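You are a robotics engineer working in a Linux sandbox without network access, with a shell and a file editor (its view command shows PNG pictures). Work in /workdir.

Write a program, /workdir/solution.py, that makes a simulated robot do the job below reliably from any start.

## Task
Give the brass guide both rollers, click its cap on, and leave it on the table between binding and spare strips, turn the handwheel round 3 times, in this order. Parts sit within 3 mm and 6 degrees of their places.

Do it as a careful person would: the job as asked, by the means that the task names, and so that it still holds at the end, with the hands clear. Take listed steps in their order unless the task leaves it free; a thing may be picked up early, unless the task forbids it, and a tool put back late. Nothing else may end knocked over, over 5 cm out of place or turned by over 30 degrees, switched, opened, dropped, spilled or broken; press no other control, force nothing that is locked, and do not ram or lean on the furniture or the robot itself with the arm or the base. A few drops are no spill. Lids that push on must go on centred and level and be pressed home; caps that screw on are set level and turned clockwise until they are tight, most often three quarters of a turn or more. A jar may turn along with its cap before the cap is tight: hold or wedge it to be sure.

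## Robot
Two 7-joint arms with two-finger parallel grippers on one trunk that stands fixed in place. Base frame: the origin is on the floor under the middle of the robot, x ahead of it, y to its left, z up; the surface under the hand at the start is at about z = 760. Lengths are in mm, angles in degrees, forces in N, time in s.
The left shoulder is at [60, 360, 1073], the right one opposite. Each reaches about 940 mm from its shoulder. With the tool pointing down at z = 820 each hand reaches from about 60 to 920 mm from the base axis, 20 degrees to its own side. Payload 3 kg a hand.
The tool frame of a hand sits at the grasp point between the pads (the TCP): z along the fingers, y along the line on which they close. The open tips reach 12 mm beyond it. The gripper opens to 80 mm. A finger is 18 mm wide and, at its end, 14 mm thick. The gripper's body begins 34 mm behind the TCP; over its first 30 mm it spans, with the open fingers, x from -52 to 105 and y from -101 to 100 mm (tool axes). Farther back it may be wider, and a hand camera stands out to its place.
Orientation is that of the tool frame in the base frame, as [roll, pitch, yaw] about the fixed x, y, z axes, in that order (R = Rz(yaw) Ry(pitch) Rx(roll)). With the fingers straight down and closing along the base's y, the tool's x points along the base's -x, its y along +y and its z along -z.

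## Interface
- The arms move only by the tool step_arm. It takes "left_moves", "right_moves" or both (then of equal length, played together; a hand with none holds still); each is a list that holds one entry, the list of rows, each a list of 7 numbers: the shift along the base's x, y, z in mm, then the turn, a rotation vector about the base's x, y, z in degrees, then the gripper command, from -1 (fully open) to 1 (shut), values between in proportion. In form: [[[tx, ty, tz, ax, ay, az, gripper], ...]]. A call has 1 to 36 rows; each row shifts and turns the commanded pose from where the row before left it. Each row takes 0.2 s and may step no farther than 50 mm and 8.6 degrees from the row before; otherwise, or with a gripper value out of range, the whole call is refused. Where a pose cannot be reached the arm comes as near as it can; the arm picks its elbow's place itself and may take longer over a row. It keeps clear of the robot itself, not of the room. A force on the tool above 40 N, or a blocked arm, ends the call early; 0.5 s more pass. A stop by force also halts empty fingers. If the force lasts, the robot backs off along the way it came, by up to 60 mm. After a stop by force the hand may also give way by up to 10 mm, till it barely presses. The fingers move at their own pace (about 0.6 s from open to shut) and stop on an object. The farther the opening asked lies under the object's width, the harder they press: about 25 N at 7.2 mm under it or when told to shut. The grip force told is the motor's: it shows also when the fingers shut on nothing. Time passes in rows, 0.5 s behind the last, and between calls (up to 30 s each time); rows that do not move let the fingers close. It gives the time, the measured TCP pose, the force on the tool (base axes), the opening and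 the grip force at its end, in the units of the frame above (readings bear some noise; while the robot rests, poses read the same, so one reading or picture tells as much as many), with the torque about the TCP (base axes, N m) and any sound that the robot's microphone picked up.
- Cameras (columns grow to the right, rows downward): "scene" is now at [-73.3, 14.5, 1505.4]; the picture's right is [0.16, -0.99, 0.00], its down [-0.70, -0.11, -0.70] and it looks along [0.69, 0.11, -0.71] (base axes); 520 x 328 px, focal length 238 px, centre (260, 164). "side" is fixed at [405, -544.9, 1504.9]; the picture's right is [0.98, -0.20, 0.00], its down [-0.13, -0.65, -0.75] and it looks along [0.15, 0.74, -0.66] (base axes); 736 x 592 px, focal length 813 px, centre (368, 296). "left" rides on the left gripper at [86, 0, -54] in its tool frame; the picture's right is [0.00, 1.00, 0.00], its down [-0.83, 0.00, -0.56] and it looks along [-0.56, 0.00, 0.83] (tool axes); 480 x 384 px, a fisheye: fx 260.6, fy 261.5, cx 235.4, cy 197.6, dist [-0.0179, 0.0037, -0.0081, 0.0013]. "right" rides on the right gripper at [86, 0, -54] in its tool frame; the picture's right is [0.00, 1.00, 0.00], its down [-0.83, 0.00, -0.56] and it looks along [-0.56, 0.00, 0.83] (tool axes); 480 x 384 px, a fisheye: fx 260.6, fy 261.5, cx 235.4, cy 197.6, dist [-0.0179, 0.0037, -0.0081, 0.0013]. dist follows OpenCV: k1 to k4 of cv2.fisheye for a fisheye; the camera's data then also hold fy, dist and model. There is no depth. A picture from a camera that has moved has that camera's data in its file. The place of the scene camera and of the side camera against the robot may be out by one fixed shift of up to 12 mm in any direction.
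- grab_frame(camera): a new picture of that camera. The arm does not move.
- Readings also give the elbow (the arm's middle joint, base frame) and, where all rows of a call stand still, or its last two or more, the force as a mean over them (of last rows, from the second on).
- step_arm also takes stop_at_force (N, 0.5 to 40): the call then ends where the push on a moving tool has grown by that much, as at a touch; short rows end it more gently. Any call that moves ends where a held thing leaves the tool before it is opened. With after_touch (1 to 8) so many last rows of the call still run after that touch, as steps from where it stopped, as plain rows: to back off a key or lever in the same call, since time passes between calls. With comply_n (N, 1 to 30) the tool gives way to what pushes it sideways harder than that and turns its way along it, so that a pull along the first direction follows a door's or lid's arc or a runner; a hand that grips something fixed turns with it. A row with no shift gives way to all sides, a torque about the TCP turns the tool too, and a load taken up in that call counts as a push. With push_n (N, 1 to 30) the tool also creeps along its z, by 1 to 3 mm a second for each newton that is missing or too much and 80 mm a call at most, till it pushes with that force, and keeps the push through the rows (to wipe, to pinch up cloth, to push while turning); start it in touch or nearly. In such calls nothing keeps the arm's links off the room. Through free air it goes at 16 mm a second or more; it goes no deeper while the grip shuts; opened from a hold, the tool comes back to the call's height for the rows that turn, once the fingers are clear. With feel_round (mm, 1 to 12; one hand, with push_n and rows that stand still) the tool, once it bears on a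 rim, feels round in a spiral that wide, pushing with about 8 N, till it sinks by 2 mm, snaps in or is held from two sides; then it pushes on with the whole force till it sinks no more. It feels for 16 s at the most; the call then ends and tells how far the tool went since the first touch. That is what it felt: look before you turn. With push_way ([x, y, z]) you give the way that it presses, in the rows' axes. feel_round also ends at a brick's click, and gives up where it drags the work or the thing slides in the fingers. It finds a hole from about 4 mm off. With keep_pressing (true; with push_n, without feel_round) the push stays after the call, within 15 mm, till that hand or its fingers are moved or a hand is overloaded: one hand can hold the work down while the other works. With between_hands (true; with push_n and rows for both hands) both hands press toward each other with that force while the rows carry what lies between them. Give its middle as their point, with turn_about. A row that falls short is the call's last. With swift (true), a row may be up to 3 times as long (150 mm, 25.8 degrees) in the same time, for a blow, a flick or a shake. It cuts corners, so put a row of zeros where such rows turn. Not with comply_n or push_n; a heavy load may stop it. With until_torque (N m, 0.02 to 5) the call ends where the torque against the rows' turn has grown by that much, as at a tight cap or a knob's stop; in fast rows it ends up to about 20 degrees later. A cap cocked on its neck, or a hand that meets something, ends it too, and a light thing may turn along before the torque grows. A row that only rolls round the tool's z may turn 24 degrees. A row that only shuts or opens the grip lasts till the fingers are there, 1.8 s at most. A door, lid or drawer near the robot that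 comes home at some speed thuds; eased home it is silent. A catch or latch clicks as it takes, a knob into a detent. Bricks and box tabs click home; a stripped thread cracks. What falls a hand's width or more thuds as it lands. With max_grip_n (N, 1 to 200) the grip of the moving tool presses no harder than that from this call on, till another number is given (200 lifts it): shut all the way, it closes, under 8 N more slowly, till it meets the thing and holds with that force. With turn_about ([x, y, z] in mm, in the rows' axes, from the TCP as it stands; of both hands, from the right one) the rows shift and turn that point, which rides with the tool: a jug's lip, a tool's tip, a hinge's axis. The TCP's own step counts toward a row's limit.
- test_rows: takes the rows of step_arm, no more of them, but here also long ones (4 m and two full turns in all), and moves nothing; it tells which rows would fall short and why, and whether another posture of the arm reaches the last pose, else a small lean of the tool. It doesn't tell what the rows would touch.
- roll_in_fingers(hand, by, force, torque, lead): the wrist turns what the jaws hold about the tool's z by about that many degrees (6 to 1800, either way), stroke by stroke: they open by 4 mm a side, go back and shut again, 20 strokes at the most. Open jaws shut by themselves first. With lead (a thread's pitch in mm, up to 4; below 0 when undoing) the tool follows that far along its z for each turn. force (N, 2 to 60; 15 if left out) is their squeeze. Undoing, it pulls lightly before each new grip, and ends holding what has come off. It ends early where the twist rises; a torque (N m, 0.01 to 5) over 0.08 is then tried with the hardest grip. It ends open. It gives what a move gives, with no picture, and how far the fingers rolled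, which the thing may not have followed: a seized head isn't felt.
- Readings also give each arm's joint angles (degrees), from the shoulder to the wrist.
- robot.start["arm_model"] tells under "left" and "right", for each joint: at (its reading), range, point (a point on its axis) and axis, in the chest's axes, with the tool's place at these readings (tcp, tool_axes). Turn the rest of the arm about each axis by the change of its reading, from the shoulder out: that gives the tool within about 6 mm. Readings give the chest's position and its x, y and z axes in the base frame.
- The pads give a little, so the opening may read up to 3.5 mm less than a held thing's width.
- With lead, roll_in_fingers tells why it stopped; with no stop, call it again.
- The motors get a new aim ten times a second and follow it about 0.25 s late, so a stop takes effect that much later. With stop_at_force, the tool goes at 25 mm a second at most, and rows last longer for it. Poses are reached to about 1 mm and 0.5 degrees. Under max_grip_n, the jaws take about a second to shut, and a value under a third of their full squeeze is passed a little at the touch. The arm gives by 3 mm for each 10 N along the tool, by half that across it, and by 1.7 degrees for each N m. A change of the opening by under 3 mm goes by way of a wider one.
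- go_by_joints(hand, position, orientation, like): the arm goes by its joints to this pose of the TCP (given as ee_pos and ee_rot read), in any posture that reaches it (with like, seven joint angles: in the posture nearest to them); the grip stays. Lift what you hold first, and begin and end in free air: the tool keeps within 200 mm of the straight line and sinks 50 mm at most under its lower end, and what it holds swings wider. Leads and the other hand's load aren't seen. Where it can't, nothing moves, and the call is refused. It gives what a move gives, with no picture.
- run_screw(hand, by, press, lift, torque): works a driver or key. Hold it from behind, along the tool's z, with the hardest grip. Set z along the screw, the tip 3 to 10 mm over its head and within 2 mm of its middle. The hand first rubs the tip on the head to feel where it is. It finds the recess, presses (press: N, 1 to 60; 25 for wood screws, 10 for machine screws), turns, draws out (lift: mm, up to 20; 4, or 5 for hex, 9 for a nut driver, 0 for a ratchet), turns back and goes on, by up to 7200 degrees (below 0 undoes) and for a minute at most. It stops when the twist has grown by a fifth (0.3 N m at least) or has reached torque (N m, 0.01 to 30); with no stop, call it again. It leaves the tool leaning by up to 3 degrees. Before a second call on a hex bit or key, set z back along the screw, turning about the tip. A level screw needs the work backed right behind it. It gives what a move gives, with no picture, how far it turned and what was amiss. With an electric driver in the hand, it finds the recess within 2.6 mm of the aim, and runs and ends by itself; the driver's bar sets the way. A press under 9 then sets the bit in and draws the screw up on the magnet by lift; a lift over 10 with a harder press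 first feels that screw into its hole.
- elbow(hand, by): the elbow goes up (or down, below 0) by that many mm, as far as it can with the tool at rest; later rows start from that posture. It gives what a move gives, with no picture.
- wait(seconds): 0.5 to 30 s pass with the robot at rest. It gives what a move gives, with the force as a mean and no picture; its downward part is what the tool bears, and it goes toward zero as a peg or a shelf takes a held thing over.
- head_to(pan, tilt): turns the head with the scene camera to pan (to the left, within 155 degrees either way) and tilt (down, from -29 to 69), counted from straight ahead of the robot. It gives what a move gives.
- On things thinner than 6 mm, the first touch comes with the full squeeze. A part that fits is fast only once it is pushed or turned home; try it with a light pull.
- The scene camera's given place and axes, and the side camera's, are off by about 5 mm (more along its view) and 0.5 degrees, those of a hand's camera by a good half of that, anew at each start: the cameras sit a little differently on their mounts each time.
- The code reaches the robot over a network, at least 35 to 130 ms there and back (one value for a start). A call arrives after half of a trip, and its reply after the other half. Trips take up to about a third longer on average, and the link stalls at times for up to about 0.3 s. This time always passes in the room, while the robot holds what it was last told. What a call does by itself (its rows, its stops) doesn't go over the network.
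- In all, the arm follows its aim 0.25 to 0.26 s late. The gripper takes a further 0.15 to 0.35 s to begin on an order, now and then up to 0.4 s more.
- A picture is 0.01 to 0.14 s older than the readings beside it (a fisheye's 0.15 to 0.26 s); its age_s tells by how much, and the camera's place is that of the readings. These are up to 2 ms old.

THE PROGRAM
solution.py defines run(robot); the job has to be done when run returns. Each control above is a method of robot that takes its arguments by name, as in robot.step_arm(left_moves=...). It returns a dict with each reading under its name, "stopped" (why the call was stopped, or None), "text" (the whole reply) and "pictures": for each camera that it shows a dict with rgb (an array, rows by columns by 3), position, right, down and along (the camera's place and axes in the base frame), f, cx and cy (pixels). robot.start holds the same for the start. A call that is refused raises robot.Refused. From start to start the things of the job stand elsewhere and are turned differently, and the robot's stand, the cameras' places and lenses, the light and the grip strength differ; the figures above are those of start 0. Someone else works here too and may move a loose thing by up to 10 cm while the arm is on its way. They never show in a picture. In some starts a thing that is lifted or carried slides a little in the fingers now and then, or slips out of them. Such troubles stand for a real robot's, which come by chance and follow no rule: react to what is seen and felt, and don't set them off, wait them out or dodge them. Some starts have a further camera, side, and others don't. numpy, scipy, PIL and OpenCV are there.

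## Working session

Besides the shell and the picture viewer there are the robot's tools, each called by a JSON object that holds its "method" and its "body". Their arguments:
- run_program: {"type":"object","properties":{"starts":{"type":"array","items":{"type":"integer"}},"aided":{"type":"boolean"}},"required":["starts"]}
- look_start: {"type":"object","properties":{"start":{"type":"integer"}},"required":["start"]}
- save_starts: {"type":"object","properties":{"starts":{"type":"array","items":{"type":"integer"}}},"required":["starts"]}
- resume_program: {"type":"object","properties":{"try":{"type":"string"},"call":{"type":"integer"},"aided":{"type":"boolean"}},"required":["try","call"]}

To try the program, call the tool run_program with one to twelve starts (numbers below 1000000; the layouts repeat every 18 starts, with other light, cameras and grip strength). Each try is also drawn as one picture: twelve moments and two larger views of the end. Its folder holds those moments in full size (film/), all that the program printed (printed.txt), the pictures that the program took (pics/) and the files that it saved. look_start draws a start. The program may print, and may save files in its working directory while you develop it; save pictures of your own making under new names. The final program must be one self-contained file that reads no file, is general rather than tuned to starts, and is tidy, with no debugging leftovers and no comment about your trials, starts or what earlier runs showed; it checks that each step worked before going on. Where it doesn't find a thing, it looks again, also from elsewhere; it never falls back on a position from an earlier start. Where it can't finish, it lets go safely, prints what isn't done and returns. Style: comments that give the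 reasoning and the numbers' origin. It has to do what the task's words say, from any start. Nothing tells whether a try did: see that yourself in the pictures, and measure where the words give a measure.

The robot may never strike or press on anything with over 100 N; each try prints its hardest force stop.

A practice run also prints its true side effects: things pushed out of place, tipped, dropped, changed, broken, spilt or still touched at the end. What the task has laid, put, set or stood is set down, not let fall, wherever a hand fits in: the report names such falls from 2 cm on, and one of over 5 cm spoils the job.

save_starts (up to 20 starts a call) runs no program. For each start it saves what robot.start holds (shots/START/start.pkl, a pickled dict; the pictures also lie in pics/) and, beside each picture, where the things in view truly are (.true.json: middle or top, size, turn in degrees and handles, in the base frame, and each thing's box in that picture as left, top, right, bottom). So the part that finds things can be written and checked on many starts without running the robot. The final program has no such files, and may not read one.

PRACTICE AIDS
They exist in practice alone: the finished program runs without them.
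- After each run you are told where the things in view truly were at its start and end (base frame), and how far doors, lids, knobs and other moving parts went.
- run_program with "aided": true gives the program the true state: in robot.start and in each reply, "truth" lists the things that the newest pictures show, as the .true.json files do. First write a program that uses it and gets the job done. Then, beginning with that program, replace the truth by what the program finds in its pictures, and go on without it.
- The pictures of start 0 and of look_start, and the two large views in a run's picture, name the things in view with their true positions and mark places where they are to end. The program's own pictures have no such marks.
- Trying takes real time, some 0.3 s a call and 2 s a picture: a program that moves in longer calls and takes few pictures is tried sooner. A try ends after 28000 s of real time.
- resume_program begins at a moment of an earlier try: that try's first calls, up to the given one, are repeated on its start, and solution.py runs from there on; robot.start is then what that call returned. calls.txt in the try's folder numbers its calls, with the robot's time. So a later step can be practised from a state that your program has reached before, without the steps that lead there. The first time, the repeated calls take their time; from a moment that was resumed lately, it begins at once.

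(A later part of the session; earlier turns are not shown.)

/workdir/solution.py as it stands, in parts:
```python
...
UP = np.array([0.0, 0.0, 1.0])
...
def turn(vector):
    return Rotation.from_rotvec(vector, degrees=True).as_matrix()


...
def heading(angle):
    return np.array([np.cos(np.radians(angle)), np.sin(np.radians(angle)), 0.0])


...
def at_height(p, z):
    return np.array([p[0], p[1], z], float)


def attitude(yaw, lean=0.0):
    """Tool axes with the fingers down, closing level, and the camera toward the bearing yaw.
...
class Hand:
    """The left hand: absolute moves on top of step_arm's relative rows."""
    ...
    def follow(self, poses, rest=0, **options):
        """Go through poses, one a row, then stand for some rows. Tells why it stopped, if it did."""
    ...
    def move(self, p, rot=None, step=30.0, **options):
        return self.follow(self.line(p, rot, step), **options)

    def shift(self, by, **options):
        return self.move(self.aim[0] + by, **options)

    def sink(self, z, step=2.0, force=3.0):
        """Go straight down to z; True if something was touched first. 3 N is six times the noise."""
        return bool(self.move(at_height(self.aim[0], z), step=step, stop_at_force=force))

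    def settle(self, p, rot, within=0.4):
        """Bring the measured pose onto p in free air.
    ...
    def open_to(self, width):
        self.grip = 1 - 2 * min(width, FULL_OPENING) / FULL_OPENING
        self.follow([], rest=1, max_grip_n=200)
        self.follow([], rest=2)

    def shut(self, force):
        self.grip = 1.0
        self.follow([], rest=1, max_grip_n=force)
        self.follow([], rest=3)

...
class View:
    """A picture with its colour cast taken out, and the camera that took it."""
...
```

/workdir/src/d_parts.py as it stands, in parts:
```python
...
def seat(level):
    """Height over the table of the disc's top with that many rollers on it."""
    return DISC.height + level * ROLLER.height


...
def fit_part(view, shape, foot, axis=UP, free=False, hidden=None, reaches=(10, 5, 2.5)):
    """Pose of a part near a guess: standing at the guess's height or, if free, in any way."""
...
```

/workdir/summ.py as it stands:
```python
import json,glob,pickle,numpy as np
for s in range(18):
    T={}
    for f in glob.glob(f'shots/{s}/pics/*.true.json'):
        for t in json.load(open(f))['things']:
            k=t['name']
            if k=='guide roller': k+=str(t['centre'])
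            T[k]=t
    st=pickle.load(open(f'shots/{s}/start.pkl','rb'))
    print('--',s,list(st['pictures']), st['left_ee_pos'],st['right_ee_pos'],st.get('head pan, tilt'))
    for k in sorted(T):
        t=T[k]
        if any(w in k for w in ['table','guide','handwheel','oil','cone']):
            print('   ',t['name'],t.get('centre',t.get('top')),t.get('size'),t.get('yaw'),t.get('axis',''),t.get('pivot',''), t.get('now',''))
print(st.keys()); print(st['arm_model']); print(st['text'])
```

```bash
cd /workdir; python3 summ.py; cat mont.py; ls shots/0 shots/0/pics; cat shots/0/pics/*scene.true.json | head -80
```

```text
-- 0 ['scene', 'right', 'left', 'side'] [547.3, 264.0, 1193.1] [643.9, -173.7, 1173.0] [9.1, 45.4]
    brass guide [643.0, 113.0, 777.0] [40.0, 40.0, 35.0] -159.0   
    guide cap [618.0, -73.0, 768.0] [16.0, 16.0, 16.0] -143.0   
    guide roller [497.0, 6.0, 765.0] [40.0, 40.0, 11.0] -121.0   
    guide roller [549.0, 57.0, 765.0] [40.0, 40.0, 11.0] -114.0   
    handwheel [698.0, -16.0, 962.0] None None [-0.71, -0.71, 0.0] [697.0, -18.0, 962.0] 0.0
    oil can [551.0, -254.0, 853.0] [186.0, 78.0, 186.0] -35.0   
    red thread cone [760.0, -286.0, 890.0] [68.0, 68.0, 120.0] -135.0   
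    table between binding and spare strips [856.0, 332.0, 760.0] [72.0, 90.0] -135.0   
-- 1 ['scene', 'right', 'left', 'side'] [638.1, 272.8, 1144.9] [509.2, -263.8, 1198.1] [1.4, 41.8]
    brass guide [676.0, 72.0, 777.0] [40.0, 40.0, 35.0] -140.0   
    guide cap [547.0, -94.0, 768.0] [16.0, 16.0, 16.0] -147.0   
    guide roller [535.0, -34.0, 765.0] [40.0, 40.0, 11.0] -155.0   
    guide roller [604.0, 34.0, 765.0] [40.0, 40.0, 11.0] -141.0   
    handwheel [734.0, -51.0, 962.0] None None [-0.71, -0.71, 0.0] [732.0, -53.0, 962.0] 0.0
    table between binding and spare strips [891.0, 297.0, 760.0] [72.0, 90.0] -135.0   
-- 2 ['scene', 'right', 'left', 'side'] [557.3, 275.4, 1118.0] [538.1, -230.2, 1142.4] [1.5, 43.9]
    brass guide [668.0, 153.0, 777.0] [40.0, 40.0, 35.0] -57.0   
    guide cap [534.0, -58.0, 768.0] [16.0, 16.0, 16.0] -21.0   
    guide roller [470.0, -20.0, 765.0] [40.0, 40.0, 11.0] -141.0   
    guide roller [546.0, 52.0, 765.0] [40.0, 40.0, 11.0] -132.0   
    handwheel [698.0, -16.0, 962.0] None None [-0.71, -0.71, 0.0] [697.0, -18.0, 962.0] 0.0
    oil can [551.0, -254.0, 853.0] [186.0, 78.0, 186.0] -35.0   
    red thread cone [760.0, -286.0, 890.0] [68.0, 68.0, 120.0] -135.0   
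    table between binding and spare strips [856.0, 332.0, 760.0] [72.0, 90.0] -135.0   
-- 3 ['scene', 'right', 'left', 'side'] [545.7, 264.1, 1168.9] [653.6, -215.9, 1127.4] [3.8, 45.0]
    brass guide [567.0, 74.0, 777.0] [40.0, 40.0, 35.0] -140.0   
    guide cap [586.0, -91.0, 768.0] [16.0, 16.0, 16.0] -136.0   
    guide roller [447.0, -53.0, 765.0] [40.0, 40.0, 11.0] -142.0   
    guide roller [493.0, 0.0, 765.0] [40.0, 40.0, 11.0] -143.0   
    handwheel [663.0, -51.0, 962.0] None None [-0.71, -0.71, 0.0] [661.0, -53.0, 962.0] 0.0
    oil can [516.0, -290.0, 853.0] [186.0, 78.0, 186.0] -35.0   
    red thread cone [725.0, -322.0, 890.0] [68.0, 68.0, 120.0] -135.0   
    table between binding and spare strips [820.0, 297.0, 760.0] [72.0, 90.0] -135.0   
-- 4 ['scene', 'right', 'left', 'side'] [568.2, 287.7, 1197.4] [534.4, -226.3, 1117.8] [7.9, 47.1]
    brass guide [582.0, 77.0, 777.0] [40.0, 40.0, 35.0] -104.0   
    guide cap [522.0, -118.0, 768.0] [16.0, 16.0, 16.0] -157.0   
    guide roller [446.0, -66.0, 765.0] [40.0, 40.0, 11.0] 16.0   
    guide roller [505.0, 6.0, 765.0] [40.0, 40.0, 11.0] -135.0   
    handwheel [663.0, -51.0, 962.0] None None [-0.71, -0.71, 0.0] [661.0, -53.0, 962.0] 0.0
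    oil can [516.0, -290.0, 853.0] [186.0, 78.0, 186.0] -35.0   
    red thread cone [725.0, -322.0, 890.0] [68.0, 68.0, 120.0] -135.0   
    table between binding and spare strips [820.0, 297.0, 760.0] [72.0, 90.0] -135.0   
-- 5 ['scene', 'right', 'left', 'side'] [600.6, 276.5, 1180.1] [472.8, -213.3, 1143.6] [6.4, 44.2]
    brass guide [542.0, 62.0, 777.0] [40.0, 40.0, 35.0] -137.0   
    guide cap [622.0, -68.0, 768.0] [16.0, 16.0, 16.0] -112.0   
    guide roller [498.0, 13.0, 765.0] [40.0, 40.0, 11.0] -138.0   
    guide roller [544.0, -109.0, 765.0] [40.0, 40.0, 11.0] -153.0   
    handwheel [663.0, -51.0, 962.0] None None [-0.71, -0.71, 0.0] [661.0, -53.0, 962.0] 0.0
    oil can [516.0, -290.0, 853.0] [186.0, 78.0, 186.0] -35.0   
    table between binding and spare strips [820.0, 297.0, 760.0] [72.0, 90.0] -135.0   
-- 6 ['scene', 'right', 'left', 'side'] [482.7, 231.4, 1161.9] [568.2, -233.6, 1125.9] [2.2, 42.4]
    brass guide [615.0, 50.0, 777.0] [40.0, 40.0, 35.0] -113.0   
    guide cap [629.0, -141.0, 768.0] [16.0, 16.0, 16.0] -129.0   
    guide roller [523.0, -60.0, 765.0] [40.0, 40.0, 11.0] -158.0   
    guide roller [570.0, -4.0, 765.0] [40.0, 40.0, 11.0] -135.0   
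    handwheel [734.0, -51.0, 962.0] None None [-0.71, -0.71, 0.0] [732.0, -53.0, 962.0] 0.0
    oil can [587.0, -290.0, 853.0] [186.0, 78.0, 186.0] -35.0   
    red thread cone [795.0, -322.0, 890.0] [68.0, 68.0, 120.0] -135.0   
    table between binding and spare strips [891.0, 297.0, 760.0] [72.0, 90.0] -135.0   
-- 7 ['scene', 'right', 'left', 'side'] [490.0, 375.8, 1193.7] [644.1, -61.2, 1132.3] [9.2, 42.1]
    brass guide [696.0, 266.0, 777.0] [40.0, 40.0, 35.0] -112.0   
    guide cap [564.0, 128.0, 768.0] [16.0, 16.0, 16.0] -165.0   
    guide roller [509.0, 80.0, 765.0] [40.0, 40.0, 11.0] -124.0   
    guide roller [589.0, 170.0, 765.0] [40.0, 40.0, 11.0] -135.0   
    handwheel [734.0, 90.0, 962.0] None None [-0.71, -0.71, 0.0] [732.0, 88.0, 962.0] 0.0
    oil can [587.0, -148.0, 853.0] [186.0, 78.0, 186.0] -35.0   
    red thread cone [795.0, -180.0, 890.0] [68.0, 68.0, 120.0] -135.0   
    table between binding and spare strips [891.0, 438.0, 760.0] [72.0, 90.0] -135.0   
-- 8 ['scene', 'right', 'left', 'side'] [570.0, 242.0, 1158.5] [494.9, -223.4, 1176.9] [7.3, 44.0]
    brass guide [651.0, 142.0, 777.0] [40.0, 40.0, 35.0] 32.0   
    guide cap [573.0, -95.0, 768.0] [16.0, 16.0, 16.0] -101.0   
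    guide roller [489.0, -5.0, 765.0] [40.0, 40.0, 11.0] -127.0   
    guide roller [525.0, 46.0, 765.0] [40.0, 40.0, 11.0] -132.0   
    handwheel [698.0, -16.0, 962.0] None None [-0.71, -0.71, 0.0] [697.0, -18.0, 962.0] 0.0
    oil can [551.0, -254.0, 853.0] [186.0, 78.0, 186.0] -35.0   
    red thread cone [760.0, -286.0, 890.0] [68.0, 68.0, 120.0] -135.0   
    table between binding and spare strips [856.0, 333.0, 760.0] [72.0, 90.0] -135.0   
-- 9 ['scene', 'right', 'left', 'side'] [457.3, 266.8, 1099.1] [618.4, -223.7, 1155.1] [2.8, 41.5]
    brass guide [727.0, 133.0, 777.0] [40.0, 40.0, 35.0] 174.0   
    guide cap [622.0, -54.0, 768.0] [16.0, 16.0, 16.0] -138.0   
    guide roller [564.0, -12.0, 765.0] [40.0, 40.0, 11.0] -152.0   
    guide roller [605.0, 39.0, 765.0] [40.0, 40.0, 11.0] -146.0   
    handwheel [769.0, -16.0, 962.0] None None [-0.71, -0.71, 0.0] [767.0, -18.0, 962.0] 0.0
    oil can [622.0, -254.0, 853.0] [186.0, 78.0, 186.0] -35.0   
    red thread cone [831.0, -286.0, 890.0] [68.0, 68.0, 120.0] -135.0   
    table between binding and spare strips [926.0, 333.0, 760.0] [72.0, 90.0] -135.0   
-- 10 ['scene', 'right', 'left', 'side'] [558.8, 249.5, 1153.8] [629.3, -165.3, 1131.9] [7.3, 45.4]
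    brass guide [546.0, 113.0, 777.0] [40.0, 40.0, 35.0] -123.0   
    guide cap [506.0, -16.0, 768.0] [16.0, 16.0, 16.0] -126.0   
    guide roller [443.0, 20.0, 765.0] [40.0, 40.0, 11.0] 40.0   
    guide roller [486.0, 70.0, 765.0] [40.0, 40.0, 11.0] -97.0   
    handwheel [663.0, 20.0, 962.0] None None [-0.71, -0.71, 0.0] [661.0, 18.0, 962.0] 0.0
    oil can [516.0, -219.0, 853.0] [186.0, 78.0, 186.0] -35.0   
    red thread cone [725.0, -251.0, 890.0] [68.0, 68.0, 120.0] -135.0   
    table between binding and spare strips [820.0, 368.0, 760.0] [72.0, 90.0] -135.0   
-- 11 ['scene', 'right', 'left', 'side'] [595.1, 277.1, 1119.1] [524.6, -180.2, 1155.4] [4.0, 43.0]
    brass guide [671.0, 139.0, 777.0] [40.0, 40.0, 35.0] -39.0   
    guide cap [519.0, 8.0, 768.0] [16.0, 16.0, 16.0] -126.0   
    guide roller [493.0, -49.0, 765.0] [40.0, 40.0, 11.0] -136.0   
    guide roller [581.0, -83.0, 765.0] [40.0, 40.0, 11.0] -132.0   
    handwheel [698.0, -16.0, 962.0] None None [-0.71, -0.71, 0.0] [697.0, -18.0, 962.0] 0.0
    oil can [551.0, -254.0, 853.0] [186.0, 78.0, 186.0] -35.0   
    table between binding and spare strips [856.0, 332.0, 760.0] [72.0, 90.0] -135.0   
-- 12 ['scene', 'right', 'left', 'side'] [597.6, 256.5, 1120.7] [503.1, -176.8, 1111.8] [7.8, 47.6]
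    brass guide [617.0, 122.0, 777.0] [40.0, 40.0, 35.0] -120.0   
    guide cap [553.0, -92.0, 768.0] [16.0, 16.0, 16.0] -139.0   
    guide roller [447.0, -71.0, 765.0] [40.0, 40.0, 11.0] -146.0   
    guide roller [484.0, 5.0, 765.0] [40.0, 40.0, 11.0] -131.0   
    handwheel [663.0, -51.0, 962.0] None None [-0.71, -0.71, 0.0] [661.0, -53.0, 962.0] 0.0
    oil can [516.0, -290.0, 853.0] [186.0, 78.0, 186.0] -35.0   
    table between binding and spare strips [820.0, 297.0, 760.0] [72.0, 90.0] -135.0   
-- 13 ['scene', 'right', 'left', 'side'] [471.2, 257.5, 1121.6] [520.2, -133.2, 1126.4] [7.5, 44.8]
    brass guide [638.0, 184.0, 777.0] [40.0, 40.0, 35.0] -122.0   
    guide cap [516.0, -14.0, 768.0] [16.0, 16.0, 16.0] -39.0   
    guide roller [469.0, 42.0, 765.0] [40.0, 40.0, 11.0] -143.0   
    guide roller [513.0, 95.0, 765.0] [40.0, 40.0, 11.0] -129.0   
    handwheel [663.0, 19.0, 962.0] None None [-0.71, -0.71, 0.0] [661.0, 18.0, 962.0] 0.0
    oil can [516.0, -219.0, 853.0] [186.0, 78.0, 186.0] -35.0   
    red thread cone [725.0, -251.0, 890.0] [68.0, 68.0, 120.0] -135.0   
    table between binding and spare strips [820.0, 368.0, 760.0] [72.0, 90.0] -135.0   
-- 14 ['scene', 'right', 'left', 'side'] [577.2, 356.4, 1152.4] [535.6, -128.5, 1189.8] [11.9, 47.0]
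    brass guide [576.0, 142.0, 777.0] [40.0, 40.0, 35.0] -160.0   
    guide cap [610.0, 2.0, 768.0] [16.0, 16.0, 16.0] -156.0   
    guide roller [443.0, 9.0, 765.0] [40.0, 40.0, 11.0] -108.0   
    guide roller [503.0, 93.0, 765.0] [40.0, 40.0, 11.0] -136.0   
    handwheel [663.0, 19.0, 962.0] None None [-0.71, -0.71, 0.0] [661.0, 18.0, 962.0] 0.0
    red thread cone [725.0, -251.0, 890.0] [68.0, 68.0, 120.0] -135.0   
    table between binding and spare strips [820.0, 368.0, 760.0] [72.0, 90.0] -135.0   
-- 15 ['scene', 'right', 'left', 'side'] [513.3, 356.6, 1135.0] [631.8, -205.7, 1146.9] [7.5, 43.9]
    brass guide [649.0, 216.0, 777.0] [40.0, 40.0, 35.0] -150.0   
    guide cap [585.0, -27.0, 768.0] [16.0, 16.0, 16.0] -151.0   
    guide roller [489.0, 57.0, 765.0] [40.0, 40.0, 11.0] -120.0   
    guide roller [559.0, 140.0, 765.0] [40.0, 40.0, 11.0] -141.0   
    handwheel [698.0, 55.0, 962.0] None None [-0.71, -0.71, 0.0] [696.0, 53.0, 962.0] 0.0
    oil can [551.0, -184.0, 853.0] [186.0, 78.0, 186.0] -35.0   
    red thread cone [760.0, -216.0, 890.0] [68.0, 68.0, 120.0] -135.0   
    table between binding and spare strips [856.0, 403.0, 760.0] [72.0, 90.0] -135.0   
-- 16 ['scene', 'right', 'left', 'side'] [538.1, 291.6, 1115.0] [516.7, -198.5, 1147.2] [9.2, 43.4]
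    brass guide [600.0, 115.0, 777.0] [40.0, 40.0, 35.0] 110.0   
    guide cap [666.0, -17.0, 768.0] [16.0, 16.0, 16.0] -141.0   
    guide roller [500.0, 15.0, 765.0] [40.0, 40.0, 11.0] -140.0   
    guide roller [556.0, 64.0, 765.0] [40.0, 40.0, 11.0] -122.0   
    handwheel [734.0, 20.0, 962.0] None None [-0.71, -0.71, 0.0] [732.0, 18.0, 962.0] 0.0
    oil can [587.0, -219.0, 853.0] [186.0, 78.0, 186.0] -35.0   
    red thread cone [796.0, -251.0, 890.0] [68.0, 68.0, 120.0] -135.0   
    table between binding and spare strips [891.0, 368.0, 760.0] [72.0, 90.0] -135.0   
-- 17 ['scene', 'right', 'left', 'side'] [547.3, 429.1, 1182.6] [527.5, -84.2, 1177.2] [12.0, 44.7]
    brass guide [607.0, 240.0, 777.0] [40.0, 40.0, 35.0] -118.0   
    guide cap [488.0, 47.0, 768.0] [16.0, 16.0, 16.0] -134.0   
    guide roller [454.0, 116.0, 765.0] [40.0, 40.0, 11.0] -136.0   
    guide roller [526.0, 166.0, 765.0] [40.0, 40.0, 11.0] -133.0   
    handwheel [663.0, 90.0, 962.0] None None [-0.71, -0.71, 0.0] [661.0, 89.0, 962.0] 0.0
    oil can [516.0, -148.0, 853.0] [186.0, 78.0, 186.0] -35.0   
    red thread cone [725.0, -180.0, 890.0] [68.0, 68.0, 120.0] -135.0   
    table between binding and spare strips [820.0, 439.0, 760.0] [72.0, 90.0] -135.0   
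dict_keys(['stopped', 'text', 't', 'left_ee_pos', 'left_ee_rot', 'left_force', 'left_wrist_torque', 'left_width', 'left_grip_force', 'left_joint angles', 'left_elbow', 'right_ee_pos', 'right_ee_rot', 'right_force', 'right_wrist_torque', 'right_width', 'right_grip_force', 'right_joint angles', 'right_elbow', 'chest position', 'chest axes', 'head pan, tilt', 'pictures', 'arm_model'])
{'left': {'at': [-6.12, -12.61, -1.75, 116.16, -0.39, 76.45, -7.72], 'range': [[-164.0, 164.0], [-99.0, 99.0], [-164.0, 164.0], [6.0, 174.0], [-164.0, 164.0], [-33.0, 179.0], [-209.0, 119.0]], 'point': [[60.0, 360.0, 0.0], [60.0, 360.0, 0.0], [-8.6, 352.6, 308.4], [71.2, 363.7, 326.4], [460.2, 417.1, 316.6], [460.2, 417.1, 316.6], [547.4, 429.0, 209.6]], 'axis': [[0.0, 0.0, -1.0], [-0.1066, 0.9943, 0.0], [0.217, 0.0233, -0.9759], [-0.1361, 0.9907, -0.0067], [-0.9633, -0.1308, 0.2344], [-0.1346, 0.9909, 0.0], [0.0002, 0.0, 1.0]], 'slides': [False, False, False, False, False, False, False], 'tcp': [547.3, 429.0, 109.6], 'tool_axes': [[-1.0, -0.0002, 0.0002], [-0.0002, 1.0, 0.0], [-0.0002, 0.0, -1.0]]}, 'right': {'at': [25.56, -3.68, 4.82, 107.16, 0.32, 76.51, 30.28], 'range': [[-164.0, 164.0], [-99.0, 99.0], [-164.0, 164.0], [6.0, 174.0], [-164.0, 164.0], [-33.0, 179.0], [-209.0, 119.0]], 'point': [[60.0, -360.0, 0.0], [60.0, -360.0, 0.0], [41.7, -368.7, 315.3], [112.7, -327.1, 320.6], [451.5, -128.6, 311.2], [451.5, -128.6, 311.2], [527.5, -84.3, 204.2]], 'axis': [[0.0, 0.0, 1.0], [-0.4315, 0.9021, 0.0], [-0.0579, -0.0277, 0.9979], [-0.5056, 0.8628, -0.0054], [0.8396, 0.4905, -0.2334], [-0.5044, 0.8634, 0.0], [-0.0001, -0.0001, -1.0]], 'slides': [False, False, False, False, False, False, False], 'tcp': [527.5, -84.3, 104.2], 'tool_axes': [[-1.0, -0.0003, 0.0001], [-0.0003, 1.0, -0.0001], [-0.0001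, -0.0001, -1.0]]}}
t: 0.0
left_ee_pos: [547.3, 429.1, 1182.6]
left_ee_rot: [-180.0, 0.0, -180.0]
left_force: [0.3, 0.5, 1.0]
left_wrist_torque: [0.0, 0.01, 0.01]
left_width: 79.9
left_grip_force: 0.0
left_joint angles: [-6.1, -12.6, -1.7, 116.2, -0.4, 76.5, -7.7]
left_elbow: [73.1, 366.6, 1398.8]
right_ee_pos: [527.5, -84.2, 1177.2]
right_ee_rot: [-180.0, 0.0, -180.0]
right_force: [1.0, 0.2, 0.9]
right_wrist_torque: [0.04, 0.0, 0.0]
right_width: 80.0
right_grip_force: 0.1
right_joint angles: [25.6, -3.7, 4.8, 107.2, 0.3, 76.5, 30.3]
right_elbow: [114.1, -323.0, 1392.0]
chest position: [-0.3, -0.0, 1073.1]
chest axes: [[1.0, 0.0002, 0.0], [-0.0002, 1.0, 0.0], [0.0, 0.0, 1.0]]
head pan, tilt: [12.0, 44.7]
import sys,cv2,numpy as np
def mont(files,cols,out,scale=1.0,labels=None):
    ims=[cv2.imread(f) if isinstance(f,str) else f for f in files]
    ims=[cv2.resize(i,None,fx=scale,fy=scale,interpolation=cv2.INTER_CUBIC) for i in ims]
    h=max(i.shape[0] for i in ims);w=max(i.shape[1] for i in ims)
    rows=(len(ims)+cols-1)//cols
    M=np.zeros((rows*h,cols*w,3),np.uint8)
    for k,i in enumerate(ims):
        i=i.copy()
        l=labels[k] if labels else (files[k][-28:] if isinstance(files[k],str) else str(k))
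        cv2.putText(i,l,(3,12),0,0.4,(0,255,255),1)
        M[k//cols*h:k//cols*h+i.shape[0],k%cols*w:k%cols*w+i.shape[1]]=i
    cv2.imwrite(out,M)
if __name__=='__main__':
    mont(sys.argv[4:],int(sys.argv[2]),sys.argv[1],float(sys.argv[3]))
shots/0:
pics
start.pkl

shots/0/pics:
000_left.json
000_left.png
000_left.true.json
000_right.json
000_right.png
000_right.true.json
000_scene.json
000_scene.png
000_scene.true.json
000_side.json
000_side.png
000_side.true.json
{"time_s": 0.0, "things": [{"name": "table between binding and spare strips", "top": [856.0, 332.0, 760.0], "size": [72.0, 90.0], "yaw": -135.0}, {"name": "brass guide", "centre": [643.0, 113.0, 777.0], "size": [40.0, 40.0, 35.0], "yaw": -159.0, "tilt": 0, "foot_top_z": [760.0, 795.0], "box": [259, 163, 269, 172]}, {"name": "guide roller", "centre": [549.0, 57.0, 765.0], "size": [40.0, 40.0, 11.0], "yaw": -114.0, "tilt": 0, "foot_top_z": [760.0, 771.0], "box": [270, 182, 280, 191]}, {"name": "guide roller", "centre": [497.0, 6.0, 765.0], "size": [40.0, 40.0, 11.0], "yaw": -121.0, "tilt": 0, "foot_top_z": [760.0, 771.0], "box": [281, 193, 292, 203]}, {"name": "guide cap", "centre": [618.0, -73.0, 768.0], "size": [16.0, 16.0, 16.0], "yaw": -143.0, "tilt": 0, "foot_top_z": [760.0, 776.0]}, {"name": "handwheel", "centre": [698.0, -16.0, 962.0], "handles": [[695.0, -19.0, 962.0]], "moves": "turns", "axis": [-0.71, -0.71, 0.0], "pivot": [697.0, -18.0, 962.0], "now": 0.0, "shut_open": [0.0, 360.0], "box": [291, 116, 310, 137]}, {"name": "bobbin winder latch", "centre": [752.0, 1.0, 1020.0], "handles": [[742.0, -1.0, 1024.0]], "moves": "turns", "axis": [0.0, 0.0, 1.0], "pivot": [754.0, 1.0, 1016.0], "now": -35.0, "shut_open": [-35.0, 10.0]}, {"name": "speed dial", "centre": [710.0, 53.0, 1037.0], "handles": [[709.0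, 53.0, 1037.0]], "moves": "turns", "axis": [0.71, -0.71, 0.0], "pivot": [709.0, 53.0, 1037.0], "now": 0.0, "shut_open": [-90.0, 90.0]}, {"name": "bobbin winder spindle", "centre": [771.0, 28.0, 1014.0], "moves": "turns", "axis": [0.0, 0.0, 1.0], "pivot": [771.0, 28.0, 1012.0], "now": 0.0, "shut_open": [0.0, 360.0]}, {"name": "counter reset button", "centre": [740.0, 75.0, 1025.0], "handles": [[738.0, 77.0, 1025.0]], "moves": "slides", "axis": [0.71, -0.71, 0.0], "now": -0.0, "shut_open": [0.0, 3.0]}, {"name": "red thread cone", "centre": [760.0, -286.0, 890.0], "size": [68.0, 68.0, 120.0], "yaw": -135.0, "tilt": 0, "foot_top_z": [830.0, 950.0], "box": [353, 124, 374, 153]}, {"name": "stitch length dial", "centre": [713.0, 86.0, 928.0], "handles": [[713.0, 86.0, 928.0]], "moves": "turns", "axis": [0.71, -0.71, 0.0], "pivot": [713.0, 86.0, 928.0], "now": -15.0, "shut_open": [-105.0, 105.0], "box": [270, 125, 277, 132]}, {"name": "needle lamp switch", "centre": [836.0, 129.0, 1015.0], "handles": [[836.0, 129.0, 1018.0]], "moves": "turns", "axis": [0.0, 0.0, 1.0], "pivot": [836.0, 129.0, 1013.0], "now": -40.0, "shut_open": [-40.0, 40.0]}, {"name": "oil can", "centre": [551.0, -254.0, 853.0], "size": [186.0, 78.0, 186.0], "yaw": -35.0, "tilt": 0, "foot_top_z": [760.0, 946.0], "handles": [[626.0, -307.0, 820.0]], "box": [348, 162, 376, 199]}, {"name": "reverse lever", "centre": [709.0, 87.0, 868.0], "handles": [[718.0, 105.0, 871.0]], "moves": "turns", "axis": [-0.71, 0.71, 0.0], "pivot": [695.0, 52.0, 868.0], "now": -0.0, "shut_open": [0.0, 25.0], "box": [264, 136, 283, 146]}, {"name": "empty bobbin", "centre": [659.0, -122.0, 768.0], "size": [21.0, 18.0, 9.0], "yaw": -135.0, "tilt": 0, "foot_top_z": [764.0, 773.0]}]}
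```

View /workdir/start0/pics/000_side.png

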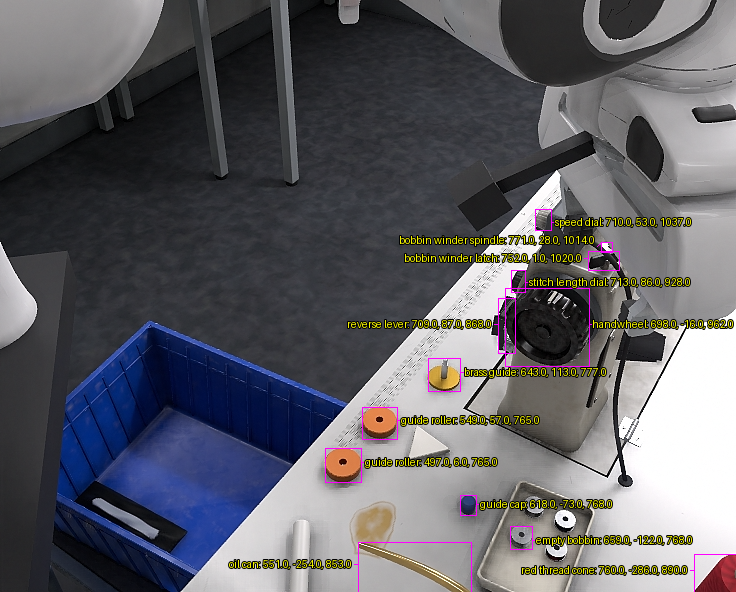

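```bash
cd /workdir; ls runs runs/006 runs/006/*; cat runs/006/*/calls.txt | cut -c1-150 | head -90; cat runs/006/*/printed.txt | cut -c1-260 | head -50
```

```text
runs:
002_start0
003_start0
004_start0
005_start0
006_start0ls: cannot access 'runs/006': No such file or directory
ls: cannot access 'runs/006/*': No such file or directory
cat: 'runs/006/*/calls.txt': No such file or directory
cat: 'runs/006/*/printed.txt': No such file or directory
```

```bash
cd /workdir; ls runs/006_start0; cat runs/006_start0/calls.txt | cut -c1-150 | sed -n 1,100p | awk 'NR%1==0' | tail -50; cat runs/006_start0/printed.txt | cut -c1-230 | head -50
```

```text
calls.txt
film
film.png
pics
printed.txt
shots.pkl
solution.py
51 95.5 s step_arm
52 98.9 s step_arm
53 102.2 s step_arm
54 102.3 s grab_frame
55 106.1 s step_arm
56 106.2 s grab_frame
57 114.3 s step_arm
58 114.4 s grab_frame
59 115.5 s step_arm
60 116.5 s step_arm
61 118.4 s step_arm
62 118.5 s grab_frame
63 120.0 s step_arm
64 121.2 s step_arm
65 122.1 s step_arm
66 123.1 s step_arm
67 123.1 s grab_frame
68 124.1 s step_arm
69 125.2 s step_arm
70 126.1 s step_arm
71 127.2 s step_arm
72 128.4 s step_arm
73 128.4 s grab_frame
74 130.6 s step_arm
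75 130.7 s grab_frame
76 132.7 s step_arm
77 136.2 s step_arm
78 139.6 s step_arm
79 139.6 s grab_frame
80 143.6 s step_arm
81 143.6 s grab_frame
82 145.6 s step_arm
83 145.7 s grab_frame
84 148.7 s step_arm
85 149.8 s step_arm
86 150.8 s step_arm
87 152.7 s step_arm
88 152.8 s grab_frame
89 153.9 s step_arm
90 156.7 s step_arm
91 159.0 s step_arm
92 160.5 s step_arm
93 161.8 s step_arm
94 162.8 s step_arm
95 165.9 s step_arm
96 166.8 s step_arm
97 168.2 s step_arm
98 169.3 s step_arm
99 171.1 s step_arm
100 172.0 s step_arm
None [ 27.   -5.8   2.8 136.6   0.   49.  -15.4]
home [ 480.   120.1 1000.4] e [0.  0.1 0.4] F [-0.4 -0.8 -0.4] w 79.9 0.1  [] 4.0
settled [550.2  56.4 790.3] e [0.3 0.1 0.3] F [-0.13 -0.19 -0.03] w 53.9 0.1  [] 22.9
touch [549.7  56.2 772.5] e [0. 0. 0.] F [0.3 0.1 0.7] w 53.9 0.1 stopped in row 13 (left hand): the force on the tool changed by as much as was asked; the commanded pose now lies on the row's line, as far along as t ["stopped in 
up [550.5  56.4 773.5] e [0.6 0.1 0. ] F [ 0.27 -0.08 -0.1 ] w 53.9 0.0  [] 27.2
shut [550.2  56.  773.4] e [ 0.3 -0.3 -0.1] F [ 0.2  -0.14 -0.13] w 38.6 24.9  [] 30.0
lift [550.9  56.4 817.9] e [1.  0.1 2.4] F [-0.34  0.2   0.07] w 38.6 25.1  [] 32.2
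hover [645.1 112.3 811.8] e [ 1.1 -0.  -1.6] F [ 0.01 -0.42 -0.02] w 38.6 25.3  [] 53.7
sink [643.6 113.3 799.4] e [0. 0. 0.] F [ 0.1  0.3 -0.3] w 38.6 25.5 stopped in row 15 (left hand): the force on the tool changed by as much as was asked; the commanded pose now lies on the row's line, as far along as t ["stopped 
left to go 22.0
feel [642.4 113.2 777.2] e [0. 0. 0.] F [-0.87  0.67  4.09] w 38.6 24.7 stopped in row 2 (left hand): it sank and bears again, or is held from two sides; the commanded pose is now the measured one ['the left tool went since the fi
left to go -0.1999999999999318
settled [497.4   5.3 789.7] e [ 0.   0.1 -0.3] F [ 0.06  0.04 -0.17] w 53.7 0.0  [] 73.9
touch [497.2   6.1 772.3] e [0. 0. 0.] F [-0.1  0.5  0.2] w 53.7 0.0 stopped in row 14 (left hand): the force on the tool changed by as much as was asked; the commanded pose now lies on the row's line, as far along as t ["stopped 
up [498.1   4.3 773.3] e [ 0.7 -0.9 -0.2] F [ 0.04  0.36 -0.02] w 53.7 0.0  [] 78.4
shut [498.1   4.3 773.2] e [ 0.7 -0.9 -0.3] F [-0.11 -0.29 -0.04] w 38.1 25.0  [] 81.2
lift [498.2   4.1 815.8] e [ 0.8 -1.1  0.3] F [-0.09  0.21  0.32] w 38.1 24.9  [] 83.4
hover [644.3 111.7 813.2] e [-0.1  0.   0. ] F [-0.04  0.01 -0.06] w 38.1 24.5  [] 102.2
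sink [644.5 112.3 799.8] e [0. 0. 0.] F [ 1.1 -0.6  0.4] w 38.1 24.9 stopped in row 16 (left hand): the force on the tool changed by as much as was asked; the commanded pose now lies on the row's line, as far along as t ["stopped 
left to go 11.999999999999886
feel [644.6 113.4 788.2] e [0. 0. 0.] F [-1.25  0.25  6.92] w 38.1 25.2 stopped in row 2 (left hand): it sank and bears again, or is held from two sides; the commanded pose is now the measured one ['the left tool went since the fi
left to go 0.39999999999997726
settled [636.7  52.8 818.3] e [0. 0. 0.] F [-0.7  1.2 -0.5] w 32.7 0.0 stopped in row 3 (left hand): the force on the tool passed its limit at 40 N (the readings are from after the stop); the commanded pose is now the mea ['stops 
touch [636.5  53.1 818. ] e [0. 0. 0.] F [-2.2  1.5 -0.2] w 32.7 0.0 stopped in row 2 (left hand): the force on the tool changed by as much as was asked; the commanded pose now lies on the row's line, as far along as th ['stops so
up [637.8  48.  814.3] e [0. 0. 0.] F [-2.   0.2  0.5] w 32.7 0.1 stopped in row 2 (left hand): the force on the tool passed its limit at 40 N (the readings are from after the stop); the commanded pose is now the mea ['stops so fa
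shut [637.6  48.3 814.2] e [-0.2  0.3 -0.1] F [-1.16  0.89 -0.02] w 0.1 19.2  ['stops so far: 4, the hardest at 46 N'] 128.4
lift [638.5  48.4 855.6] e [ 0.7  0.4 -0.7] F [ 0.13 -0.2   0.21] w 0.1 18.7  ['stops so far: 4, the hardest at 46 N'] 130.6
hover [662.9 234.6 854.2] e [0.2 0.1 0. ] F [-0.05  0.07 -0.2 ] w 0.1 19.0  ['stops so far: 4, the hardest at 46 N'] 139.6
sink [662.6 234.7 837.7] e [-0.1  0.2  0.3] F [-0.5  0.2  0. ] w 0.1 18.8  ['stops so far: 4, the hardest at 46 N'] 143.6
left to go -1.7000000000000455
pull [662.7 234.8 849.2] e [ 0.   0.3 -0.2] F [ 0.22 -0.1  -0.24] w 0.1 18.7  ['stops so far: 4, the hardest at 46 N'] 145.6
down [661.7 234.7 837.8] e [-1.   0.2  0.4] F [-0.1  0.   0.5] w 0.1 17.8  ['stops so far: 4, the hardest at 46 N'] 148.7
probe 20 14.4 [ -16.4   55.6   25.4   92.   -28.7   20.2 -189.1] [790.2 259.8 776.2] e [0. 0. 0.] F [ 0.8 -1.1  1.1] w 31.8 0.0 stopped in row 13 (left hand): the force on the tool changed by as much as was asked; the commanded po
probe 45 14.8 [ -20.6   61.2   23.5   97.   -43.7  -13.8 -179.1] [790.4 260.2 776.7] e [0. 0. 0.] F [0.3 0.3 1.5] w 31.8 0.1 stopped in row 12 (left hand): the force on the tool changed by as much as was asked; the commanded pose 
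probe 60 13.8 [ -19.9   67.    21.8   95.4  -42.1  -32.6 -183.1] [789.9 260.  782.2] e [0. 0. 0.] F [-0.1 -0.5 -0.1] w 31.8 0.0 stopped in row 9 (left hand): the force on the tool changed by as much as was asked; the commanded pos
```

```bash
cd /workdir; cat > e6.py <<'EOF'
import pickle
def run(robot):
    H=Hand(robot); shots=[]
    def rep(t): print(t,np.round(H.position,1),'e',np.round(H.position-H.aim[0],1),'F',H.force,'w',H.width,H.reply['left_grip_force'],[l for l in H.reply['text'].splitlines() if not l.startswith(('left','right','chest','head','t:'))],H.reply['t'])
    def snap(tag):
        r=robot.grab_frame(camera='left'); shots.append((tag,H.position,H.rotation,r['pictures']['left'])); pickle.dump(shots,open('shots.pkl','wb'))
    D=attitude(135); U=heading(45); W=heading(-45); O=np.array([696.6,-17.7,0])
    H.open_to(32)
    v=View(robot.grab_frame(camera='left')['pictures']['left'],np.array([-0.3,-2.6,0.3,-0.3,-0.37,-0.22]))
    f=fit_part(v,ROLLER._replace(bore=0,height=seat(2)),np.array([644,113,760.])); print(f); G=f.foot
    P=np.array([618.3,-73.4,0])
    H.move(at_height(H.aim[0],840),D); H.move(at_height(O-110*U-150*W,840)); H.move(at_height(P,840)); H.move(at_height(P,800),rest=3); snap('over')
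    H.settle(at_height(P,790),D); rep('settled')
    H.sink(769,step=1.5); rep('touch')
    H.move(at_height(P,773.5),rest=2); rep('up')
    H.shut(25); rep('shut'); snap('held')
    off=P-H.position; z0=H.position[2]
    H.shift(UP*42,step=10,rest=3); rep('lift'); snap('lift')
    H.move(at_height(O-110*U-150*W,z0+42))
    T=at_height(G-off,z0+40)
    H.move(T); H.settle(T,D); rep('hover'); snap('hover')
    goal=z0+4+10.6*2
    t=H.sink(goal-2,step=1); rep('sink'); snap('sink'); print('left to go',H.position[2]-goal)
    H.follow([],rest=2,push_n=20,feel_round=2,push_way=[0,0,-1]); rep('feel'); print('left to go',H.position[2]-goal); snap('felt')
    H.aim=H.position,H.rotation
    H.shift(UP*15,step=3,rest=3); rep('pull'); snap('pull'); H.sink(goal-2,step=1); rep('down')
    H.open_to(32); H.shift(UP*35,step=10,rest=3); snap('after')
EOF
cat src/*.py e6.py > solution.py
```

```text
(no output)
```

{"method": "resume_program", "body": {"try": "006_start0", "call": 61}}

```text
start 0: the program ran to its end; ended at 181 s after 31 calls; force stops 6, the hardest at 40 N; side effects: handwheel is still touched; picture: runs/007_start0/film.png
truly, at the start (base frame, mm): table between binding and spare strips top [856.0, 332.0, 760.0], turned -135.0 degrees; brass guide middle [643.0, 113.0, 777.0], turned -159.0 degrees; guide roller middle [549.0, 57.0, 765.0], turned -114.0 degrees; guide roller middle [497.0, 6.0, 765.0], turned -121.0 degrees; guide cap middle [618.0, -73.0, 768.0], turned -143.0 degrees; handwheel middle [698.0, -16.0, 962.0], turned to 0.0 degrees (shut 0.0, open 360.0); bobbin winder latch middle [752.0, 1.0, 1020.0], turned to -35.0 degrees (shut -35.0, open 10.0); speed dial middle [710.0, 53.0, 1037.0], turned to 0.0 degrees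 (shut -90.0, open 90.0); bobbin winder spindle middle [771.0, 28.0, 1014.0], turned to 0.0 degrees (shut 0.0, open 360.0); counter reset button middle [740.0, 75.0, 1025.0], slid to -0.0 (shut 0.0, open 3.0); red thread cone middle [760.0, -286.0, 890.0], turned -135.0 degrees; stitch length dial middle [713.0, 86.0, 928.0], turned to -15.0 degrees (shut -105.0, open 105.0); needle lamp switch middle [836.0, 129.0, 1015.0], turned to -40.0 degrees (shut -40.0, open 40.0); oil can middle [551.0, -254.0, 853.0], turned -35.0 degrees; reverse lever middle [709.0, 87.0, 868.0], turned to -0.0 degrees (shut 0.0, open 25.0); empty bobbin middle [659.0, -122.0, 768.0], turned -135.0 degrees
truly, at the end (base frame, mm): brass guide middle [643.0, 112.0, 777.0], turned -164.0 degrees; guide roller middle [643.0, 112.0, 769.0], turned -119.0 degrees; guide roller middle [643.0, 112.0, 780.0], turned -120.0 degrees; guide cap middle [597.0, -35.0, 768.0], turned -147.0 degrees; handwheel middle [698.0, -16.0, 962.0], turned to 19.2 degrees (shut 0.0, open 360.0); white tailor's chalk middle [600.0, 11.0, 763.0], turned -115.0 degrees; white bobbin middle [684.0, -91.0, 768.0], turned -135.0 degrees; empty bobbin middle [659.0, -122.0, 768.0], turned -135.0 degrees; bobbin tray middle [672.0, -134.0, 768.0], turned -129.0 degrees; black bobbin middle [710.0, -113.0, 768.0], turned -135.0 degrees; red bobbin middle [689.0, -143.0, 768.0], turned -135.0 degrees; marker pen middle [430.0, -122.0, 769.0], turned 169.0 degrees; power switch middle [486.0, 58.0, 682.0], turned to 40.0 degrees (shut -40.0, open 40.0); reverse lever middle [709.0, 87.0, 868.0], turned to -0.0 degrees (shut 0.0, open 25.0); stitch length dial middle [713.0, 86.0, 928.0], turned to -15.0 degrees (shut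 -105.0, open 105.0); marker cap middle [423.0, -172.0, 768.0], turned 169.0 degrees
truly, parts that move: handwheel turns from 0 (shut) to 360 (open) degrees: 0 at the start, 0 to 49.5 on the way, 19.2 at the end; bobbin winder latch turns from -35 (shut) to 10 (open) degrees: -35 at the start, -35 to -35 on the way, -35 at the end; speed dial turns from -90 (shut) to 90 (open) degrees: 0 at the start, 0 to 0 on the way, 0 at the end; bobbin winder spindle turns from 0 (shut) to 360 (open) degrees: 0 at the start, 0 to 0 on the way, 0 at the end; counter reset button slides from 0 (shut) to 3 (open) mm: -0 at the start, -0 to -0 on the way, -0 at the end; stitch length dial turns from -105 (shut) to 105 (open) degrees: -15 at the start, -15 to -15 on the way, -15 at the end; needle lamp switch turns from -40 (shut) to 40 (open) degrees: -40 at the start, -40 to -40 on the way, -40 at the end; reverse lever turns from 0 (shut) to 25 (open) degrees: -0 at the start, -0 to -0 on the way, -0 at the end
Fit(foot=array([643.03153985, 111.7891417 , 760.        ]), axis=array([0., 0., 1.]), score=np.float64(1.0))
settled [615.6 -79.2 800.8] e [0. 0. 0.] F [-1.  -0.6  0.2] w 32.0 0.1 ['stops so far: 2, the hardest at 40 N', 'stopped in row 3 (left hand): the force on the tool passed its limit at 40 N (the readings are from after the stop); the commanded pose is now the measured one'] 139.6
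touch [615.  -79.5 772.5] e [0. 0. 0.] F [ 0.1 -0.3  0.8] w 32.0 0.1 ['stops so far: 2, the hardest at 40 N', "stopped in row 22 (left hand): the force on the tool changed by as much as was asked; the commanded pose now lies on the row's line, as far along as the tool got"] 144.8
up [618.6 -74.5 773.8] e [ 0.3 -1.1  0.3] F [-0.21  0.01  0.11] w 32.0 0.1 ['stops so far: 2, the hardest at 40 N'] 145.9
shut [618.6 -74.5 773.8] e [ 0.3 -1.1  0.3] F [-0.16  0.02  0.21] w 15.2 25.3 ['stops so far: 2, the hardest at 40 N'] 148.2
lift [608.2 -74.3 796.4] e [0. 0. 0.] F [ -4.1   -6.9  -27.61] w 15.2 24.8 ['stops so far: 2, the hardest at 40 N'] 150.4
hover [603.7 -28.2 791.3] e [0. 0. 0.] F [ 0.8  2.8 -0.8] w 15.2 25.0 ['stops so far: 5, the hardest at 40 N', 'stopped in row 2 (left hand): the force on the tool passed its limit at 40 N (the readings are from after the stop); the commanded pose is now the measured one'] 153.3
sink [601.9 -34.7 792.1] e [0. 0. 0.] F [-1.7  0.6 -1.4] w 15.2 25.2 ['stops so far: 5, the hardest at 40 N', "stopped in row 4 (left hand): the force on the tool changed by as much as was asked; the commanded pose now lies on the row's line, as far along as the tool got"] 154.8
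left to go -6.899999999999977
feel [601.  -37.  773.2] e [0. 0. 0.] F [-0.13  0.18  7.38] w 15.1 25.0 ['the left tool went since the first touch: [-1.1, -2.2, -0.4]', 'stops so far: 5, the hardest at 40 N'] 173.0
left to go -25.799999999999955
pull [598.6 -36.2 784.2] e [-2.4  0.8 -4. ] F [-0.01 -0.09  0.11] w 15.1 25.0 ['stops so far: 5, the hardest at 40 N'] 175.2
down [599.  -36.  792.2] e [-2.   1.  -4.8] F [-0.6 -0.8 -0.1] w 15.1 25.1 ['stops so far: 5, the hardest at 40 N'] 177.6
```

```bash
cd /workdir; ls runs/007_start0/film runs/007_start0/pics; python3 - <<'EOF'
import cv2,glob
from mont import mont
f=sorted(glob.glob('runs/007_start0/film/*.png'))
print(len(f),[cv2.imread(x).shape for x in f[:3]])
EOF
```

```text
runs/007_start0/film:
00_0s.png
01_13s.png
02_26s.png
03_40s.png
04_54s.png
05_79s.png
06_97s.png
07_109s.png
08_123s.png
09_138s.png
10_155s.png
11_181s.png

runs/007_start0/pics:
083_left.json
083_left.png
089_left.json
089_left.png
096_left.json
096_left.png
098_left.json
098_left.png
102_left.json
102_left.png
105_left.json
105_left.png
108_left.json
108_left.png
110_left.json
110_left.png
115_left.json
115_left.png
12 [(400, 640, 3), (400, 640, 3), (400, 640, 3)]
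```

View /workdir/runs/007_start0/film.png

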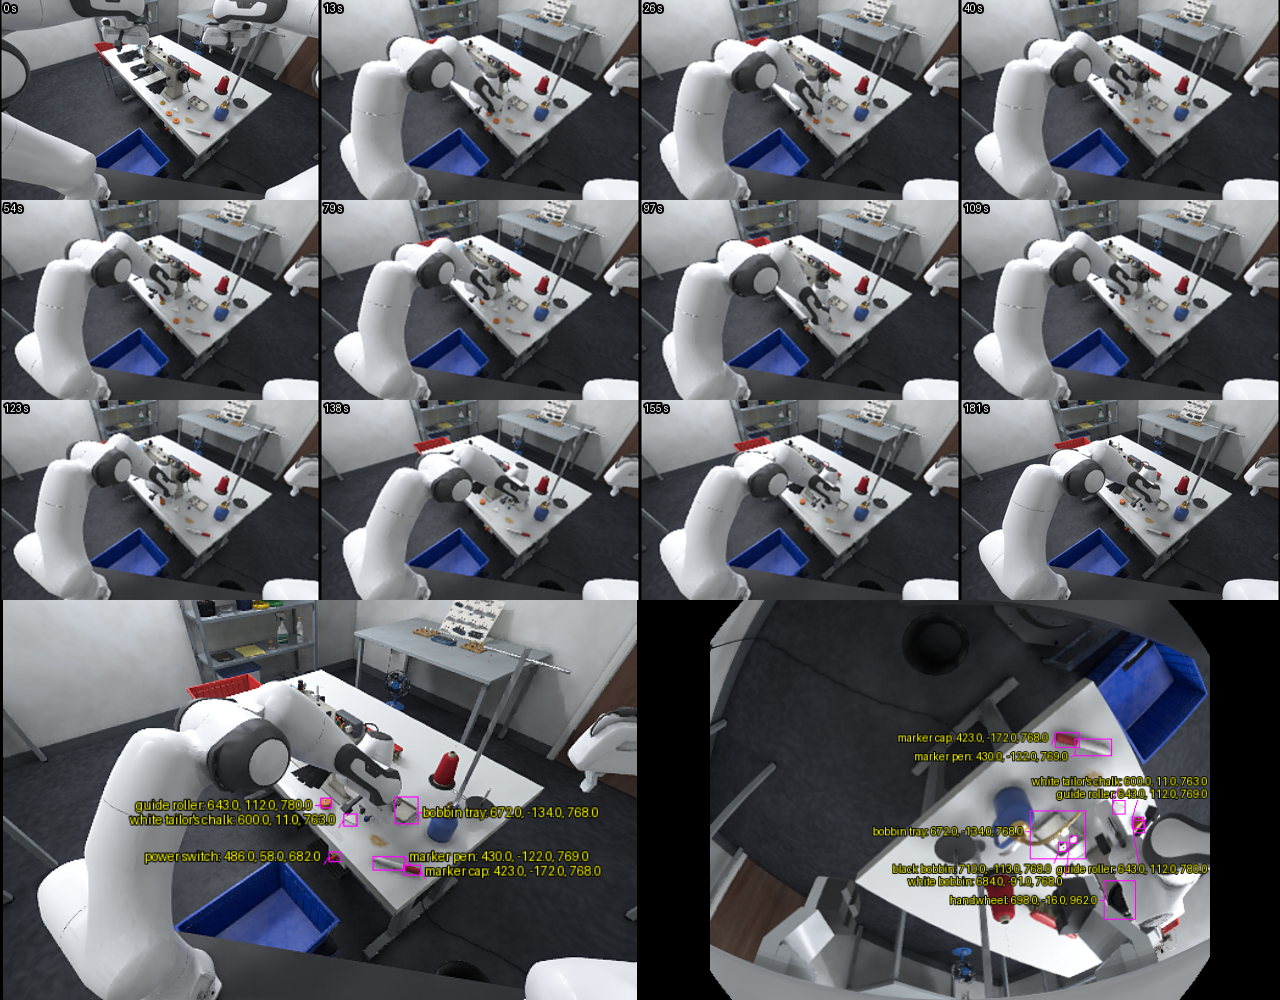

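```bash
cd /workdir; python3 - <<'EOF'
s=open('e6.py').read()
s=s.replace("H.move(at_height(O-110*U-150*W,840)); H.move(at_height(P,840));","H.move(at_height(O-110*U-150*W,840)); D=attitude(225); H.move(H.aim[0],D); H.move(at_height(P,840));")
s=s.replace("    H.move(at_height(O-110*U-150*W,z0+42))\n","    H.move(at_height(O-110*U-150*W,z0+42)); off=turn([0,0,-90])@off; D=attitude(135); H.move(H.aim[0],D)\n")
s=s.replace("H.reply['t'])","H.reply['t'],H.joints)")
open('e6.py','w').write(s)
EOF
cat src/*.py e6.py > solution.py
```

```text
(no output)
```

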